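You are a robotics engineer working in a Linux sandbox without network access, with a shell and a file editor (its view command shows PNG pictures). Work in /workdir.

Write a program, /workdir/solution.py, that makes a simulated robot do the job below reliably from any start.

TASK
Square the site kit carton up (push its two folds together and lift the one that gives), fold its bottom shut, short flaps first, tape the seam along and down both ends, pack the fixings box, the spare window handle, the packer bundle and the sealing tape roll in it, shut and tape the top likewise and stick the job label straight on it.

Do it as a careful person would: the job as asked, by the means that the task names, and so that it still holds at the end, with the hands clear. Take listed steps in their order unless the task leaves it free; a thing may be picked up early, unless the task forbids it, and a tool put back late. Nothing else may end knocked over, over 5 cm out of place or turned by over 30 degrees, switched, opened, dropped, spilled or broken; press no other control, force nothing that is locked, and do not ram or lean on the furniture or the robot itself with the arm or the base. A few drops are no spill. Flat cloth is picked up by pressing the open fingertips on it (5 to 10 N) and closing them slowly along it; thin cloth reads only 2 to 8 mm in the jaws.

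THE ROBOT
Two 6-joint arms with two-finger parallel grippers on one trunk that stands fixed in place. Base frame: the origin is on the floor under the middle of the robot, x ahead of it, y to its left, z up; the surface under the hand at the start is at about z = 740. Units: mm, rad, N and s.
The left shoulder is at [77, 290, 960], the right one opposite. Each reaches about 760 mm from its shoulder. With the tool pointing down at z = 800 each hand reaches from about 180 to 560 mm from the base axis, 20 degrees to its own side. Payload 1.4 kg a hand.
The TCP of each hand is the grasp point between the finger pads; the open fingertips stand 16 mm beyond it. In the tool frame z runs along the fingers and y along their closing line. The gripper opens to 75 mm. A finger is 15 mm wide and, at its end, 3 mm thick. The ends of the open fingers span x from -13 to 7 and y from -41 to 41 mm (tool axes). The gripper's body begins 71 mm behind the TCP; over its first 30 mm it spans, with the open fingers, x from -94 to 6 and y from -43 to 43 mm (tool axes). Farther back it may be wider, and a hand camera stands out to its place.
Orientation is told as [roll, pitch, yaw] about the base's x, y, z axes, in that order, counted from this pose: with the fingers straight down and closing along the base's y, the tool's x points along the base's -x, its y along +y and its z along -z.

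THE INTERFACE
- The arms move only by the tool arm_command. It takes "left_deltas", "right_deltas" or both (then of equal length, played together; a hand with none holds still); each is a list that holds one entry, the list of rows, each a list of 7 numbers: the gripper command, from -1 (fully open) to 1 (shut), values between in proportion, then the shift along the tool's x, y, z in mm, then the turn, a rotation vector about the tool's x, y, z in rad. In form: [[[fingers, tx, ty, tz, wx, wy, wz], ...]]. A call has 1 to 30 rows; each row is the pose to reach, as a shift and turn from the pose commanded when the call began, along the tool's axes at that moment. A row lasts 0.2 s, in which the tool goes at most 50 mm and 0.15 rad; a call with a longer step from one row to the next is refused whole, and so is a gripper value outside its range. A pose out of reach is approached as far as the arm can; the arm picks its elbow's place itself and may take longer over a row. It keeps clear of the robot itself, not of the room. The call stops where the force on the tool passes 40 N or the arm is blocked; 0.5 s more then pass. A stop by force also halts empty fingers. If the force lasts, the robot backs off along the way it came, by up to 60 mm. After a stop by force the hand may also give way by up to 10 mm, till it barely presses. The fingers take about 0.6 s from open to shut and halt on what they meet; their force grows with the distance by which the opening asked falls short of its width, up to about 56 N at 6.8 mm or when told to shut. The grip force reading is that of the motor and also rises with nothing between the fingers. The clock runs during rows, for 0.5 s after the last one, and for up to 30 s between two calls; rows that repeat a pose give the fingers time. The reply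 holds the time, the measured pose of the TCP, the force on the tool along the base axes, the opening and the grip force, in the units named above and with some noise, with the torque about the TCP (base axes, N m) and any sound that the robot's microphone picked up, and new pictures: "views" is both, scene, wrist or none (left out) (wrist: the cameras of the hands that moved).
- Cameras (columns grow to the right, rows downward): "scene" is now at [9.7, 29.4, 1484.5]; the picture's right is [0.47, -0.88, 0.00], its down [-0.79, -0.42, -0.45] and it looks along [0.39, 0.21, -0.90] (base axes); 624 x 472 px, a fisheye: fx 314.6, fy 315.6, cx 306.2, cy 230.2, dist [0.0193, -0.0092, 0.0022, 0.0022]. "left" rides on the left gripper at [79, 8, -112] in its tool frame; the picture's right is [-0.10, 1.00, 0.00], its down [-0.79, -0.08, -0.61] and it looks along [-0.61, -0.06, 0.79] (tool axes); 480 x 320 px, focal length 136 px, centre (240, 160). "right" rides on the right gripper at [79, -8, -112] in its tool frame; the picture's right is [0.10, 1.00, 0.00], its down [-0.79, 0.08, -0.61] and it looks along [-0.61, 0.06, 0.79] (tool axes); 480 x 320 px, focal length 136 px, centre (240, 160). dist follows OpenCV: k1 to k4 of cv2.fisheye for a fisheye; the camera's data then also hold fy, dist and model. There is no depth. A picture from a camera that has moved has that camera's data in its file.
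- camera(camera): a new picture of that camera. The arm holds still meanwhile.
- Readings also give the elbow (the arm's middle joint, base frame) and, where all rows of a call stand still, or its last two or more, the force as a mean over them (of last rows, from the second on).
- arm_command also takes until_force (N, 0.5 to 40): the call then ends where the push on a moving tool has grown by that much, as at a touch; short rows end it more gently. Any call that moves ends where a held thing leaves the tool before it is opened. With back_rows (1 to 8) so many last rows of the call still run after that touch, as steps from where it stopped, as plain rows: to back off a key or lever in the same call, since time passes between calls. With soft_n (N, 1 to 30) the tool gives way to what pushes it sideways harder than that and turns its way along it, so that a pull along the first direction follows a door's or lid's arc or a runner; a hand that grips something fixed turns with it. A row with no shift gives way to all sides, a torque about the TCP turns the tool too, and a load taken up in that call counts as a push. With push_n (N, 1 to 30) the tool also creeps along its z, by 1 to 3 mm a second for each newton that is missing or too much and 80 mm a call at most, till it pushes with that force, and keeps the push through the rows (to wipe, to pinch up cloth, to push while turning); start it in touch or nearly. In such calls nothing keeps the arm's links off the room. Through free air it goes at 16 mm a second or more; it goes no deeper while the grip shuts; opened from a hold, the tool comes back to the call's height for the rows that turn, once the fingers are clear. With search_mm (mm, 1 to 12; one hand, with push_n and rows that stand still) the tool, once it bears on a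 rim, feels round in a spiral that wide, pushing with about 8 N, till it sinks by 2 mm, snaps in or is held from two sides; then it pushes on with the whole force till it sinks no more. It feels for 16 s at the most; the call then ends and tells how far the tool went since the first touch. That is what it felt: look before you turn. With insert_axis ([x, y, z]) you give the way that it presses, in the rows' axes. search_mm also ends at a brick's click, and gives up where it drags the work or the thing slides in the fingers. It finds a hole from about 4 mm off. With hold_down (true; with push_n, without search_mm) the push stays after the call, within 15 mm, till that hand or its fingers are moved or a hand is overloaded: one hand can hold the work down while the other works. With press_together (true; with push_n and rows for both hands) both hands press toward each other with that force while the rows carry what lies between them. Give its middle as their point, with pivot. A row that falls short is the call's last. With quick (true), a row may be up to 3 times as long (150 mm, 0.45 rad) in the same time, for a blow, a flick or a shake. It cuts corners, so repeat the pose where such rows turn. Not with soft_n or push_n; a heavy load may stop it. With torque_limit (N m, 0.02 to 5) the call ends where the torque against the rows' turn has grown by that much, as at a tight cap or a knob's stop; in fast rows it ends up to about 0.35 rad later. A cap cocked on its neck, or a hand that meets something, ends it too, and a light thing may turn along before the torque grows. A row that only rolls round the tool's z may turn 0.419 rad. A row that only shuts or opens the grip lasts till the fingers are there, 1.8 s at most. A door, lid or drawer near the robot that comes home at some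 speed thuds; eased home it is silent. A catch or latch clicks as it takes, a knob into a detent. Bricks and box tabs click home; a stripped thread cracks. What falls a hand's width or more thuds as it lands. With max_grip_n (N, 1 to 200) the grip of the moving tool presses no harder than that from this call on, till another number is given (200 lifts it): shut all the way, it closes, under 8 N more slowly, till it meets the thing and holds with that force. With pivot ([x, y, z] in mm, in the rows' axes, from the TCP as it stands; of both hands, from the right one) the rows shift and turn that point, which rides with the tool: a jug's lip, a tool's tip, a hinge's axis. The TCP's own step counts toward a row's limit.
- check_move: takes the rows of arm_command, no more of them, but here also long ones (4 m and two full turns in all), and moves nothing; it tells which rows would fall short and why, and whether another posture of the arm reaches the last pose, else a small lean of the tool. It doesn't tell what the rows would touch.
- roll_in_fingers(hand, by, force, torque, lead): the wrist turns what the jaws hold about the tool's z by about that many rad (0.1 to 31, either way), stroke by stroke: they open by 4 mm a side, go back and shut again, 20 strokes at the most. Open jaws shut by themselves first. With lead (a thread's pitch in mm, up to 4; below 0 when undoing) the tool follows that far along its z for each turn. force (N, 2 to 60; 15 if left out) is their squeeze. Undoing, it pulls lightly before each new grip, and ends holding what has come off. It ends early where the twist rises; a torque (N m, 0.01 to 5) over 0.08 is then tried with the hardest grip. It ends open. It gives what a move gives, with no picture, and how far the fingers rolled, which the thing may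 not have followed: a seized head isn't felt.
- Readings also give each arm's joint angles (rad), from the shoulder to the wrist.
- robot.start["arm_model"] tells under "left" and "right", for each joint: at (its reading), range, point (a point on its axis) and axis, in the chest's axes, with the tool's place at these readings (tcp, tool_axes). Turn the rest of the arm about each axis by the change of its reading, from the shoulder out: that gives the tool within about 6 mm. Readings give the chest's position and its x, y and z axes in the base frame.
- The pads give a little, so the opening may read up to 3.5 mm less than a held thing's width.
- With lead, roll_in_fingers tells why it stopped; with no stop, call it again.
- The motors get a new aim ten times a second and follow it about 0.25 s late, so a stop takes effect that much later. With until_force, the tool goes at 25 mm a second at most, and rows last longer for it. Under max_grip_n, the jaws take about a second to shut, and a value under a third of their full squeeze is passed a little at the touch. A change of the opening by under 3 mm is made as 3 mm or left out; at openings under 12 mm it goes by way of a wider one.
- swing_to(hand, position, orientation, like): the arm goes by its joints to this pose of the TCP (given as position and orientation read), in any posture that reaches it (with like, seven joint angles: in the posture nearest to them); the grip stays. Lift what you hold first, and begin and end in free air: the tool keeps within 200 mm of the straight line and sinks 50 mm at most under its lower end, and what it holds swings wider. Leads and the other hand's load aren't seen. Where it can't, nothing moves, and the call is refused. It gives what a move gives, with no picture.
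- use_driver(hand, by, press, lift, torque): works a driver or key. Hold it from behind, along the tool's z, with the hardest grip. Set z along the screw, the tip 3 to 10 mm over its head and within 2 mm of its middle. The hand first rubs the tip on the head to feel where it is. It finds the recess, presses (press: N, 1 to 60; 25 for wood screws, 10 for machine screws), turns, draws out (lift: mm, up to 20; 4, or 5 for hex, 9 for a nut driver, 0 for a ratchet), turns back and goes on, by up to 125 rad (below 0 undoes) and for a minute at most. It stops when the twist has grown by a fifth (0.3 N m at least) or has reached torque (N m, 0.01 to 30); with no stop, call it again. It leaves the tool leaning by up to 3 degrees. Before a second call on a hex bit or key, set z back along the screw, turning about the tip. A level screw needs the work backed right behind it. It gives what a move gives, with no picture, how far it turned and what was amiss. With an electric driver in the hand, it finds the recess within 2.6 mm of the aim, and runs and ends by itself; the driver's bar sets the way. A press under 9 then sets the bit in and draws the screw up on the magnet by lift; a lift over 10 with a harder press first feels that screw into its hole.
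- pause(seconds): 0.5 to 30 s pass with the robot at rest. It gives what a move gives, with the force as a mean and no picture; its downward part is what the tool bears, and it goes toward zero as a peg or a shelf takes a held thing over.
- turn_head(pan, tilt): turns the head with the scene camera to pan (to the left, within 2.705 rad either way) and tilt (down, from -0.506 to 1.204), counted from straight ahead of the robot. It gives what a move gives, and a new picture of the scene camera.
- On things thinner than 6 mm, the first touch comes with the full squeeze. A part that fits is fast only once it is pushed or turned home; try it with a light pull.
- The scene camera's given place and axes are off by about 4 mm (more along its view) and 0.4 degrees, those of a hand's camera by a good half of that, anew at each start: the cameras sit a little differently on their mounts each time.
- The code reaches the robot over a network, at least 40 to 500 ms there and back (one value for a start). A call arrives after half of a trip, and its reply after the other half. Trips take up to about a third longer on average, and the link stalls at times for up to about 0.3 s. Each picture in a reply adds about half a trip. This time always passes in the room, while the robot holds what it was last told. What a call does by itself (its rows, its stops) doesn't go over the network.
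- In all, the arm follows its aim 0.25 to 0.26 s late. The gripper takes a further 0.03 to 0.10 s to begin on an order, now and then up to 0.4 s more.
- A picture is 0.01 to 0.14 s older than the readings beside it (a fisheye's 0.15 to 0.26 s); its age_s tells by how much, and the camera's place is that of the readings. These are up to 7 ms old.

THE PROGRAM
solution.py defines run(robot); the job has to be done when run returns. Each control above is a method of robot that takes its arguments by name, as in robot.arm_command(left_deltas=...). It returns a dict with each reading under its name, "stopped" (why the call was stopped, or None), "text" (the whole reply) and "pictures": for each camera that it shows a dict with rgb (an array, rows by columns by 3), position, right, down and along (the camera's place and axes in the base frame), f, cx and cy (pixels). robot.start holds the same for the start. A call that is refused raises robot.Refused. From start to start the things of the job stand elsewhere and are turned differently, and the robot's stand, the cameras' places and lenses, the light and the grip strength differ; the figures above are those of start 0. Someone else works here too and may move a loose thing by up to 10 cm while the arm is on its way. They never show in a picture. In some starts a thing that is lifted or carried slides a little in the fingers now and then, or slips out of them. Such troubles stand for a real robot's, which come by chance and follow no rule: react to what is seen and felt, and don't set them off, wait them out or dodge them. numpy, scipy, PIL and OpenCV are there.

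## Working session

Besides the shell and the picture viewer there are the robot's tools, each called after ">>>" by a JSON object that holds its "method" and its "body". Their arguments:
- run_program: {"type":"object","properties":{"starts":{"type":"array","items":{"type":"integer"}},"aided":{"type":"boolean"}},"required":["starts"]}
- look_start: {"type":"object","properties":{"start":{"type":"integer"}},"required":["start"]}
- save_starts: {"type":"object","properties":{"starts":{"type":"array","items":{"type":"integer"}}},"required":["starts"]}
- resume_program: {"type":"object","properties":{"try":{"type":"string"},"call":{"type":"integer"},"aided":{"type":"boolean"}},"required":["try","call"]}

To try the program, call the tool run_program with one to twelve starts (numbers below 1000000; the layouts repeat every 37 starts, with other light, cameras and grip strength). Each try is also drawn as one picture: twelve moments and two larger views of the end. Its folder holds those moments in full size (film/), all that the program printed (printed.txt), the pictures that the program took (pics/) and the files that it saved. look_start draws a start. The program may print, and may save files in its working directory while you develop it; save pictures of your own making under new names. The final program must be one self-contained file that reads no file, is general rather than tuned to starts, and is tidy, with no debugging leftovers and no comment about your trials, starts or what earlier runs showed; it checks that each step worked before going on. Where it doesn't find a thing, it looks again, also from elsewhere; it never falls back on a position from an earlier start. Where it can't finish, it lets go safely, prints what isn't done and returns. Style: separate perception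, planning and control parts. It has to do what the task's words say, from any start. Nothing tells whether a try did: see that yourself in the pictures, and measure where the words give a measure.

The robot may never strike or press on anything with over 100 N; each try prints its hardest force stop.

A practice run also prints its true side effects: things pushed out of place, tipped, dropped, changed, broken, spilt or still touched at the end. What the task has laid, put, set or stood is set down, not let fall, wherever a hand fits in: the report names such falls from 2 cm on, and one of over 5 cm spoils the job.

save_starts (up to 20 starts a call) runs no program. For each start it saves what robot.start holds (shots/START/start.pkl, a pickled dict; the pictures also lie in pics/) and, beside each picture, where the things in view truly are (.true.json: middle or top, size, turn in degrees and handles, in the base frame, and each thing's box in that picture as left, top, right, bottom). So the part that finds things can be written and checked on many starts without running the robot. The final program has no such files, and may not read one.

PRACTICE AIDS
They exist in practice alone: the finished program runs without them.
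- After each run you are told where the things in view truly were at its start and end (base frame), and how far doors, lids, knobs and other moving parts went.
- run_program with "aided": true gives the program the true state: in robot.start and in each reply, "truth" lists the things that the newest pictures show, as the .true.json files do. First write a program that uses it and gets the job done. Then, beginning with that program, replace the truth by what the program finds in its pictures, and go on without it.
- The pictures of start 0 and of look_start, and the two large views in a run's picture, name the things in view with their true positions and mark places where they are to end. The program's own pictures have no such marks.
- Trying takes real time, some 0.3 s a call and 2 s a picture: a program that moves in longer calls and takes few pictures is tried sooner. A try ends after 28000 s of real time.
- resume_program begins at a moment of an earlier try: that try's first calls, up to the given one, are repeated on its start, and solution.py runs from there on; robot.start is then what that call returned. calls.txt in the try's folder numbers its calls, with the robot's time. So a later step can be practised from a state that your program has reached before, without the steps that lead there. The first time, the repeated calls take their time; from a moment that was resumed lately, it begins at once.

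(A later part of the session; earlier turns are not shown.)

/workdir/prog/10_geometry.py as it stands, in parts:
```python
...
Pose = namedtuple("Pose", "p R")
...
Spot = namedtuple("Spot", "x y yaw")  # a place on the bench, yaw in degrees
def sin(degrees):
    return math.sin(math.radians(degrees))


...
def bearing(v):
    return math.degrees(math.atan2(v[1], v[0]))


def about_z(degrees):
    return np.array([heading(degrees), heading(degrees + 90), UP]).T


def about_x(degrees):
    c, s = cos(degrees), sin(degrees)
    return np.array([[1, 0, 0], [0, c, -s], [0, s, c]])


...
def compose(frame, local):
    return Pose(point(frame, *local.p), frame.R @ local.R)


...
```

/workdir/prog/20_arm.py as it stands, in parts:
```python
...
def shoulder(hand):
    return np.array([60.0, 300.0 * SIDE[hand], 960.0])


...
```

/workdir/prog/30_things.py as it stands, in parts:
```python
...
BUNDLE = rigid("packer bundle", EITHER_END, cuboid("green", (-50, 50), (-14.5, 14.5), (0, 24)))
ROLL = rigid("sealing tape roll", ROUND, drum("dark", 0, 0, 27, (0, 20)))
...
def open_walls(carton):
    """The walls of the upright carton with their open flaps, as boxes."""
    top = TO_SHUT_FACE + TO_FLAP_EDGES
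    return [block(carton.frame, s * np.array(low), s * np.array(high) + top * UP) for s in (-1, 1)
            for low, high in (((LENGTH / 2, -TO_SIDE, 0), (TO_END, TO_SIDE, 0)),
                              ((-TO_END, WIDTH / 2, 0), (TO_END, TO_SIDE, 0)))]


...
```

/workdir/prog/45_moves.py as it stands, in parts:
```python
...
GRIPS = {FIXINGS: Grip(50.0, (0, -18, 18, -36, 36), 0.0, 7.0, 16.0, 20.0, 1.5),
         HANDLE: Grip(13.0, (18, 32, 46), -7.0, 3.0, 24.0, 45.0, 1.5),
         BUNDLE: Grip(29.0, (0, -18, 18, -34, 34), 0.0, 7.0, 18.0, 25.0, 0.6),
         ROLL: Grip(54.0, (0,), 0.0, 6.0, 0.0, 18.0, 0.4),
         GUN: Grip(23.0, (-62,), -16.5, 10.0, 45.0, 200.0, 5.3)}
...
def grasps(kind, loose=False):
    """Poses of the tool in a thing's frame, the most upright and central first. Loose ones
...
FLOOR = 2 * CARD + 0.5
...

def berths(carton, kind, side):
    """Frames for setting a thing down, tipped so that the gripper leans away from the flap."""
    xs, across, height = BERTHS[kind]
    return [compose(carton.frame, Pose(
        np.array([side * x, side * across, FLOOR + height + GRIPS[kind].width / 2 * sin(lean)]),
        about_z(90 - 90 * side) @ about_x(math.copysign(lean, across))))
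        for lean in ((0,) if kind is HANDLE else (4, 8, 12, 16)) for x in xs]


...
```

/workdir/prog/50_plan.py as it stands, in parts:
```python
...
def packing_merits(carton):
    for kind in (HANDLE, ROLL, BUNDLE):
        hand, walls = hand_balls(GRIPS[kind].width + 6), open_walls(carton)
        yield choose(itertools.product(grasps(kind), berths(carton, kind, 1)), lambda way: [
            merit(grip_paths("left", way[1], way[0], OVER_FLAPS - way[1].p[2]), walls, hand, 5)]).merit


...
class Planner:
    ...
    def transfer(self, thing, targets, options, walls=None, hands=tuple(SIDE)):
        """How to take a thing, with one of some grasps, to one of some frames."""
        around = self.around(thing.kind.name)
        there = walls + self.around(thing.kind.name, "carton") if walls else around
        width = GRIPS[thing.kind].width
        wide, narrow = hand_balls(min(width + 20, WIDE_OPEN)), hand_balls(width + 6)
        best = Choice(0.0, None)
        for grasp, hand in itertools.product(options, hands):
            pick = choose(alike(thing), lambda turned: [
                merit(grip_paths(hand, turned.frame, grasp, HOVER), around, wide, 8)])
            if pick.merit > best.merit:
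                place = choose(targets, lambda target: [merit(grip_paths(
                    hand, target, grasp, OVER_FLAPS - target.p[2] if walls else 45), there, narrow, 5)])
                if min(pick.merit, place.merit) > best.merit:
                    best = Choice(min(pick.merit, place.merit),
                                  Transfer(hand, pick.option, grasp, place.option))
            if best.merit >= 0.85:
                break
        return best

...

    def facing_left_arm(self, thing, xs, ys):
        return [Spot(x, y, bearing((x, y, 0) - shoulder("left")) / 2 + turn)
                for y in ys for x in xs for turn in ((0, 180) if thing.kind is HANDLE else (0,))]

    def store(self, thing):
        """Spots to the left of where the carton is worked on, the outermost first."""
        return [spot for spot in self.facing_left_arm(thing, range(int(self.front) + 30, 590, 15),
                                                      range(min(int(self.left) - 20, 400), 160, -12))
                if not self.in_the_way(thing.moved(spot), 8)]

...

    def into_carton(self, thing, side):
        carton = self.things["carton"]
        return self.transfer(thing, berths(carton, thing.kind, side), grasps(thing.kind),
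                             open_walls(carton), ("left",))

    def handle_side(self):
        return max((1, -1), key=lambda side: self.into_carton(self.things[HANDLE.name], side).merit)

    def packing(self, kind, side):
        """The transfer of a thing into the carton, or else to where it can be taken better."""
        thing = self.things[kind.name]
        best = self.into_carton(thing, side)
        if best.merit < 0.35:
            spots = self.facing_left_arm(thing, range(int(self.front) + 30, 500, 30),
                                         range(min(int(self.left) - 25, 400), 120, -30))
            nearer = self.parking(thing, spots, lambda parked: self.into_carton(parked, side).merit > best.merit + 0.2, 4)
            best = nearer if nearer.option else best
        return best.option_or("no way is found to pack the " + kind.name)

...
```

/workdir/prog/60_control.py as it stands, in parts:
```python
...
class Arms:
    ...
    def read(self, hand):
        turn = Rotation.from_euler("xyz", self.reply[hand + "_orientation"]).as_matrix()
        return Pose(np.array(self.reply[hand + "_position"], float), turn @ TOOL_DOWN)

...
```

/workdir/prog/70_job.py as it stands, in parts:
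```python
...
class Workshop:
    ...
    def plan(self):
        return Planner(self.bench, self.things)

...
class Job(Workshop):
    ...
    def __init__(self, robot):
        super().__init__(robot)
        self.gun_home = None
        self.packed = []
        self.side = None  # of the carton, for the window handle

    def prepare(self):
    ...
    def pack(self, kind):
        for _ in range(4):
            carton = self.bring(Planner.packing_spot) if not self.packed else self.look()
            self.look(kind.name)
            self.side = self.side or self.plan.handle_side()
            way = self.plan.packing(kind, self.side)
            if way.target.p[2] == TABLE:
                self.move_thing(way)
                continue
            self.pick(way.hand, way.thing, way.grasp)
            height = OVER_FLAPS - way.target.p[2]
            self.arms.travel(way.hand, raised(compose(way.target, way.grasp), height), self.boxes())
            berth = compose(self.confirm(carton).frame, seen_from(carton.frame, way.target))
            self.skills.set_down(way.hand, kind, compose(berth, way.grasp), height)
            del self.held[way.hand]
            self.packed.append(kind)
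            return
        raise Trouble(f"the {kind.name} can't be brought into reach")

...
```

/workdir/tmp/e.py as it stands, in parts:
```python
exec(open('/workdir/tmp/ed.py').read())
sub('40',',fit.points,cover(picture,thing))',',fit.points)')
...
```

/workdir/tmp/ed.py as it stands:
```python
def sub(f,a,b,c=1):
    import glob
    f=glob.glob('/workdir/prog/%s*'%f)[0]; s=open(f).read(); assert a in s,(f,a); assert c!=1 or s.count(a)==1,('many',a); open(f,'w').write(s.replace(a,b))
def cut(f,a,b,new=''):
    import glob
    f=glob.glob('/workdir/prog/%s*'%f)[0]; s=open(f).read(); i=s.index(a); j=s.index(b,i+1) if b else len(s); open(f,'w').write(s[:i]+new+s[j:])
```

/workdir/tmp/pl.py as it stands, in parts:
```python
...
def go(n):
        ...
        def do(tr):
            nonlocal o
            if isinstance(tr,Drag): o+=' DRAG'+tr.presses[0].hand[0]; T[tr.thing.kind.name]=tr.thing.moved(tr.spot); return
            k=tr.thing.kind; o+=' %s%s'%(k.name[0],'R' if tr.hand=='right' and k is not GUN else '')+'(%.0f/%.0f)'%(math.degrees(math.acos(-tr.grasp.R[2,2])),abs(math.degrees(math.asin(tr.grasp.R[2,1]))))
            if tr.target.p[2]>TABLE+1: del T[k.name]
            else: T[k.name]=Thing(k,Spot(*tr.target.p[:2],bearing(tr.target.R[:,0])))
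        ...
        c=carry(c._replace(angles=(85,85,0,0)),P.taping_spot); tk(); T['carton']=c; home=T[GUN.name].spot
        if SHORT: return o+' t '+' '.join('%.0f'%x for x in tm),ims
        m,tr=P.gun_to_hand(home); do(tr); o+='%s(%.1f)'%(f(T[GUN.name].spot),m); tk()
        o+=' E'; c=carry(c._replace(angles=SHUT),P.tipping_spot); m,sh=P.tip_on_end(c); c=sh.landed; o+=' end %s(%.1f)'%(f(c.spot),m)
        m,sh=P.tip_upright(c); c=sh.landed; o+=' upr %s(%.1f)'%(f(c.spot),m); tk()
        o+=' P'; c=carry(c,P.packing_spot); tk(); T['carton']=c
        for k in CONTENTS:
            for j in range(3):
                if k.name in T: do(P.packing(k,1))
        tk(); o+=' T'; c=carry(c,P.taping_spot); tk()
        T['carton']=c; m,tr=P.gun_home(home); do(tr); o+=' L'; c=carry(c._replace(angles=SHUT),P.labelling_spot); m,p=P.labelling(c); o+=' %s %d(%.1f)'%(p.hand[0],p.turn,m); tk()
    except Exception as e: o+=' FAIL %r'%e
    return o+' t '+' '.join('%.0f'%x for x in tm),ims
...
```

```bash
cd /workdir && python3 - <<'E'
exec(open('tmp/ed.py').read())
sub('45','(18, 32, 46), -7.0','(18, 36, 52), -7.0')
sub('45','def berths(carton, kind, side):','def berths(carton, kind):')
sub('45','''    return [compose(carton.frame, Pose(
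        np.array([side * x, side * across, FLOOR + height + GRIPS[kind].width / 2 * sin(lean)]),
        about_z(90 - 90 * side) @ about_x(math.copysign(lean, across))))
        for lean in ((0,) if kind is HANDLE else (4, 8, 12, 16)) for x in xs]''','''    return [compose(carton.frame, Pose(np.array([x, across, FLOOR + height + GRIPS[kind].width / 2 * sin(lean)]),
                                       about_x(math.copysign(lean, across))))
            for lean in ((0,) if kind is HANDLE else (8, 12, 16)) for x in xs]''')
sub('50','berths(carton, kind, 1)','berths(carton, kind)')
sub('50','walls, hand, 5)]).merit','walls, hand, 7)]).merit')
sub('50','there, narrow, 5)])','there, narrow, 7)])')
sub('50','''    for kind in (HANDLE, ROLL, BUNDLE):
''','''    for kind in (ROLL, HANDLE, BUNDLE):
''')
sub('50','''        return [Spot(x, y, bearing((x, y, 0) - shoulder("left")) / 2 + turn)
                for y in ys for x in xs for turn in ((0, 180) if thing.kind is HANDLE else (0,))]''','''        return [Spot(x, y, bearing((x, y, 0) - shoulder("left")) / 2) for y in ys for x in xs]''')
sub('50','def facing_left_arm(self, thing, xs, ys)','def facing_left_arm(self, xs, ys)')
sub('50','facing_left_arm(thing, ','facing_left_arm(',0)
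cut('50','    def into_carton','    def packing(','''    def into_carton(self, thing):
        carton = self.things["carton"]
        return self.transfer(thing, berths(carton, thing.kind), grasps(thing.kind), open_walls(carton), ("left",))

''')
sub('50','def packing(self, kind, side)','def packing(self, kind)')
sub('50','self.into_carton(thing, side)','self.into_carton(thing)')
sub('50','self.into_carton(parked, side)','self.into_carton(parked)')
sub('70','''        self.side = None  # of the carton, for the window handle
''','')
sub('70','''            self.side = self.side or self.plan.handle_side()
''','')
sub('70','packing(kind, self.side)','packing(kind)')
s=open('tmp/pl.py').read().replace('P.packing(k,1)','P.packing(k)').replace("if k.name in T: do(P.packing(k))","if k.name in T: o+=' %.1f'%P.into_carton(T[k.name]).merit; do(P.packing(k))")
open('tmp/pl.py','w').write(s)
E
time OMP_NUM_THREADS=1 timeout 570 python3 tmp/pl.py > tmp/pl.txt; sed 's/ up .* P/ P/; s/ T .* L/ L/; s/ F [^a-z]* / /' tmp/pl.txt | cut -c1-210
```

```text
 0 fr259 s(0/0) p(0/0) w(0/0) drag 460,-175,-80(1.8 [(22, 1.0), (10, -1.0)]) P >360,  20,-20(1.0) 1.0 f(18/0) 1.0 w(18/0) 1.1 p(40/0) 1.1 s(0/0) L l -45(1.4) t 1 0 0 1 0 1 3 0 3 0
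 1 fr207 p(0/0) f(0/0) s(0/0) drag 400, -75,-100(3.8 [(10, 1.0), (10, -1.0)]) P >360,  20,-20(1.0) 1.0 f(18/0) 1.0 w(18/0) 0.0 p(0/0) 1.1 p(40/0) 1.1 s(0/0) T FAIL Trouble('no place suits the carton') t 1 1 0 1
 2 fr258 w(0/0) s(0/0) f(0/0) pR(15/0) p(0/0) drag 420,-200,-100(3.6 [(45, 1.0), (10, -1.0)]) P >360,  20,-20(1.0) 1.0 f(18/0) 1.0 w(18/0) 1.1 p(40/0) 1.1 s(0/0) L >420,-120,  0(2.0) l -60(1.1) t 2 0 0 1 0 1 3 
 3 fr313 f(0/0) p(15/0) P >405, 140,-20(0.9) 1.0 f(18/0) 1.0 w(18/0) 1.1 p(40/0) 0.8 s(0/0) L l 0(1.3) t 0 0 0 1 0 0 6 1 3 0
 4 fr257 f(0/0) w(0/0) p(15/0) drag 440,-125,-80(2.5 [(22, 1.0), (10, -1.0)]) P >360,  20,-20(1.0) 1.0 f(18/0) 1.0 w(18/0) 1.1 p(40/0) 1.1 s(0/0) L l -45(1.5) t 1 0 0 1 0 1 3 0 3 0
 5 fr222 p(0/0) s(0/0) f(0/0) wR(0/0) w(0/0) drag 380,-200,-80(3.0 [(22, 1.0), (10, -1.0)]) P >360,  60,-20(1.0) 1.0 f(18/0) 1.0 w(18/0) 0.0 p(0/0) 0.6 p(40/0) 1.1 s(0/0) L l -30(1.1) t 2 0 0 4 0 1 3 1 6 0
 6 fr308 p(0/0) s(0/0) w(45/0) drag 440,-200,-100(2.5 [(34, 1.0), (10, -1.0)]) P >390,  80,-20(0.8) 1.0 f(18/0) 1.0 w(18/0) 1.1 p(40/0) 0.9 s(0/0) L l -60(0.6) t 1 0 0 1 0 0 5 0 3 0
 7 fr314 s(0/0) p(0/0) f(8/8) drag 440,-200,-80(2.1 [(45, 1.0), (10, -1.0)]) P >405, 140,-20(0.9) 1.0 f(18/0) 0.0 FAIL Trouble('no way is found to pack the window handle') t 1 0 0 1 0 0 6
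 8 fr265 s(0/0) w(12/12) f(15/0) p(18/18) FAIL Trouble('no place suits the carton') t 1
 9 fr263 p(0/0) f(0/0) w(46/12) drag 400,-175,-90(3.7 [(34, 1.0), (10, -1.0)]) P >360,   0,-20(1.0) 1.0 f(18/0) 0.1 w(15/0) 1.0 w(18/0) 1.1 p(40/0) 0.9 s(0/0) L l -45(1.3) t 1 2 0 2 0 1 3 1 2 0
10 fr313 s(0/0) f(0/0) w(0/0) p(30/0) drag 460,-100,-80(3.4 [(22, 1.0), (10, -1.0)]) P >405, 160,-20(0.9) 0.3 f(9/0) 1.0 w(18/0) 1.1 p(40/0) 0.9 s(0/0) L l 0(1.2) t 1 1 0 1 0 0 6 1 3 0
11 fr363 s(0/0) p(0/0) w(0/0) f(30/0) LEFT fixings box drag 480,-200,-90(2.8 [(45, 1.0), (10, -1.0)]) P FAIL Trouble('no place suits the carton') t 1 0 1 8 0 1
12 fr265 p(0/0) s(0/0) f(0/0) DRAGl LEFT window handle drag 440,-200,-80(3.6 [(45, 1.0), (10, -1.0)]) P >360,  20,-20(1.0) 1.0 f(18/0) 0.0 FAIL Trouble('no way is found to pack the window handle') t 2 0 0 3 0 1
13 fr367 p(0/0) f(15/0) w(19/12) drag 480, -75,-80(1.7 [(10, 1.0), (10, -1.0)]) up 435, -20,-80(1.8 52/16) T FAIL Trouble('no place suits the carton') t 1 0 0
14 fr209 s(0/0) f(0/0) w(12/12) P >360, 120,-20(0.6) 1.0 f(18/0) 1.0 w(18/0) 0.0 p(15/0) 1.1 p(40/0) 1.1 s(0/0) L l -45(1.3) t 1 0 0 2 0 1 6 1 5 0
15 fr367 s(0/0) p(0/0) w(0/0) f(30/0) LEFT fixings box drag 500,-175,-90(3.0 [(34, 1.0), (10, -1.0)]) up 465, -80,-60(2.5 52/16) >F435, -40,-80(4.6) T FAIL Trouble('no place suits the carton') t 1 0 1
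16 fr264 s(0/0) p(0/0) f(0/0) w(0/0) drag 440,-200,-80(2.2 [(34, 1.0), (10, -1.0)]) P >375,  60,-20(1.3) 1.0 f(18/0) 1.0 w(18/0) 1.1 p(40/0) 1.1 s(0/0) L l -45(1.5) t 1 0 0 1 0 0 4 0 3 0
17 fr368 f(0/0) w(30/0) s(45/0) DRAGl p(30/0) up 450,   0,-80(1.3 52/8) T FAIL Trouble('no place suits the carton') t 1 0 0
18 fr259 s(0/0) p(0/0) w(0/0) f(0/0) P >360,  20,-20(1.0) 0.9 f(18/0) 1.0 w(18/0) 1.1 p(40/0) 1.1 s(0/0) L l -60(1.3) t 1 0 0 1 0 0 3 0 3 0
19 fr212 s(0/0) f(0/0) p(0/0) drag 400, -75,-80(3.8 [(22, 1.0), (10, -1.0)]) P >360,  20,-20(1.0) 1.0 f(18/0) 1.0 w(18/0) 1.1 p(40/0) 1.1 s(0/0) L >405,-120,-25(1.6) l -15(1.1) t 1 1 0 2 0 1 3 0 7 3
20 fr218 p(0/0) f(0/0) w(0/0) drag 420,-150,-70(1.4 [(10, 1.0), (10, -1.0)]) P >360,  20,-20(1.0) 1.0 f(18/0) 1.0 w(18/0) 0.5 p(40/0) 1.1 s(0/0) L l -60(2.5) t 1 1 0 2 0 1 3 0 5 0
21 fr215 p(0/0) f(0/0) P >360,  20,-20(1.0) 1.0 f(18/0) 0.0 FAIL Trouble('no way is found to pack the window handle') t 0 0 0 1 0 0 3
22 fr309 s(0/0) f(0/0) p(0/0) wR(12/12) w(0/0) drag 440,-200,-80(2.6 [(34, 1.0), (10, -1.0)]) P >390,  40,-20(0.8) 0.6 f(9/0) 1.0 w(18/0) 1.1 p(40/0) 0.8 s(0/0) L >435,-120,-25(1.6) l -60(1.3) t 1 0 0 1 0 0 3 1
23 fr260 p(0/0) f(0/0) s(0/0) w(30/0) P >360,  20,-20(1.0) 0.2 f(0/0) 1.0 f(18/0) 0.8 w(18/0) 0.6 p(40/0) 1.1 s(0/0) L l -30(1.1) t 1 0 0 2 0 1 3 1 6 0
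24 fr267 s(0/0) f(0/0) w(15/0) drag 460,-175,-80(3.7 [(34, 1.0), (10, -1.0)]) P >375,  60,-20(1.2) 1.0 f(18/0) 0.1 w(15/0) 1.0 w(18/0) 1.1 p(40/0) 1.1 s(0/0) L >390, -80,-25(1.0) l -60(1.4) t 1 0 0 1 1 1 4 1 3 
25 fr260 s(0/0) f(0/0) p(0/0) w(32/12) P >360,  20,-20(1.0) 0.6 f(9/0) 0.4 w(18/0) 1.1 p(40/0) 1.1 s(0/0) L l -45(1.5) t 1 0 0 2 0 1 3 0 3 0
26 fr212 s(0/0) p(0/0) f(0/0) wR(32/12) drag 380,-200,-90(3.7 [(22, 1.0), (10, -1.0)]) P >360,   0,-20(1.0) 1.0 f(18/0) 1.0 w(18/0) 1.1 p(40/0) 0.9 s(0/0) L >420,-160,  0(2.7) l -15(1.1) t 1 0 0 3 1 1 3 0 5 2
27 fr258 s(0/0) f(0/0) p(15/0) wR(15/0) P >360,  20,-20(1.0) 1.0 f(18/0) 1.0 w(18/0) 1.1 p(40/0) 1.1 s(0/0) L >390, -80,  0(1.6) l -60(1.2) t 1 0 0 3 0 1 2 0 6 2
28 fr261 s(0/0) p(0/0) f(0/0) w(30/0) drag 400,-175,-80(1.7 [(22, 1.0), (10, -1.0)]) P >360,  20,-20(1.0) 1.0 f(18/0) 1.0 w(18/0) 1.1 p(40/0) 1.1 s(0/0) L l -45(1.2) t 1 1 0 3 0 2 3 0 5 0
29 fr268 p(0/0) s(0/0) w(0/0) f(8/8) drag 380,-200,-90(3.7 [(34, 1.0), (10, -1.0)]) P >375,  60,-20(1.2) 1.0 f(18/0) 1.0 w(18/0) 0.7 p(40/0) 1.1 s(0/0) L >390,  60,-25(1.4) r 60(1.0) t 1 1 0 4 0 1 2 0 7 3
30 fr311 p(0/0) f(0/0) s(0/0) LEFT window handle drag 440,-100,-100(3.8 [(22, 1.0), (10, -1.0)]) P >405, 140,-20(1.0) 1.0 f(18/0) 0.0 FAIL Trouble('no way is found to pack the window handle') t 2 0 0 1 1 0 7
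31 fr220 f(0/0) w(0/0) s(0/0) FAIL Trouble('no place suits the carton') t 1
32 fr315 s(0/0) f(0/0) w(45/0) pR(31/9) drag 460,-200,-90(3.6 [(45, 1.0), (10, -1.0)]) P >390,  60,-20(0.6) 0.6 f(9/0) 0.3 w(15/0) 1.0 w(18/0) 0.4 p(40/0) 0.8 s(0/0) L l -60(0.7) t 1 0 0 1 1 1 4 1 3 0
33 fr365 s(0/0) f(0/0) p(15/0) DRAGl LEFT window handle drag 480,-200,-90(2.1 [(45, 1.0), (10, -1.0)]) P FAIL Trouble('no place suits the carton') t 2 0 1 10 1 1
34 fr317 p(0/0) f(8/8) s(30/0) drag 440,-200,-90(3.3 [(34, 1.0), (10, -1.0)]) P >405, 140,-20(0.9) 1.0 f(18/0) 0.0 FAIL Trouble('no way is found to pack the window handle') t 0 0 0 1 1 0 7
35 fr210 s(0/0) f(0/0) p(0/0) w(15/0) drag 420,-175,-80(3.6 [(34, 1.0), (10, -1.0)]) P >360,  20,-20(1.0) 0.2 f(0/0) 1.0 f(18/0) 1.0 w(18/0) 1.1 p(40/0) 1.1 s(0/0) L >375,-140,-25(2.1) l -45(1.2) t 1 1 0 2 0 1 
36 fr315 s(0/0) f(0/0) w(19/12) P >405, 120,-20(0.9) 0.8 f(18/0) 0.1 w(15/0) 1.0 w(18/0) 1.1 p(40/0) 0.8 s(0/0) L l -30(1.1) t 1 0 0 5 1 1 6 1 9 0
real	3m47.326s
user	7m21.528s
sys	0m0.196s
```

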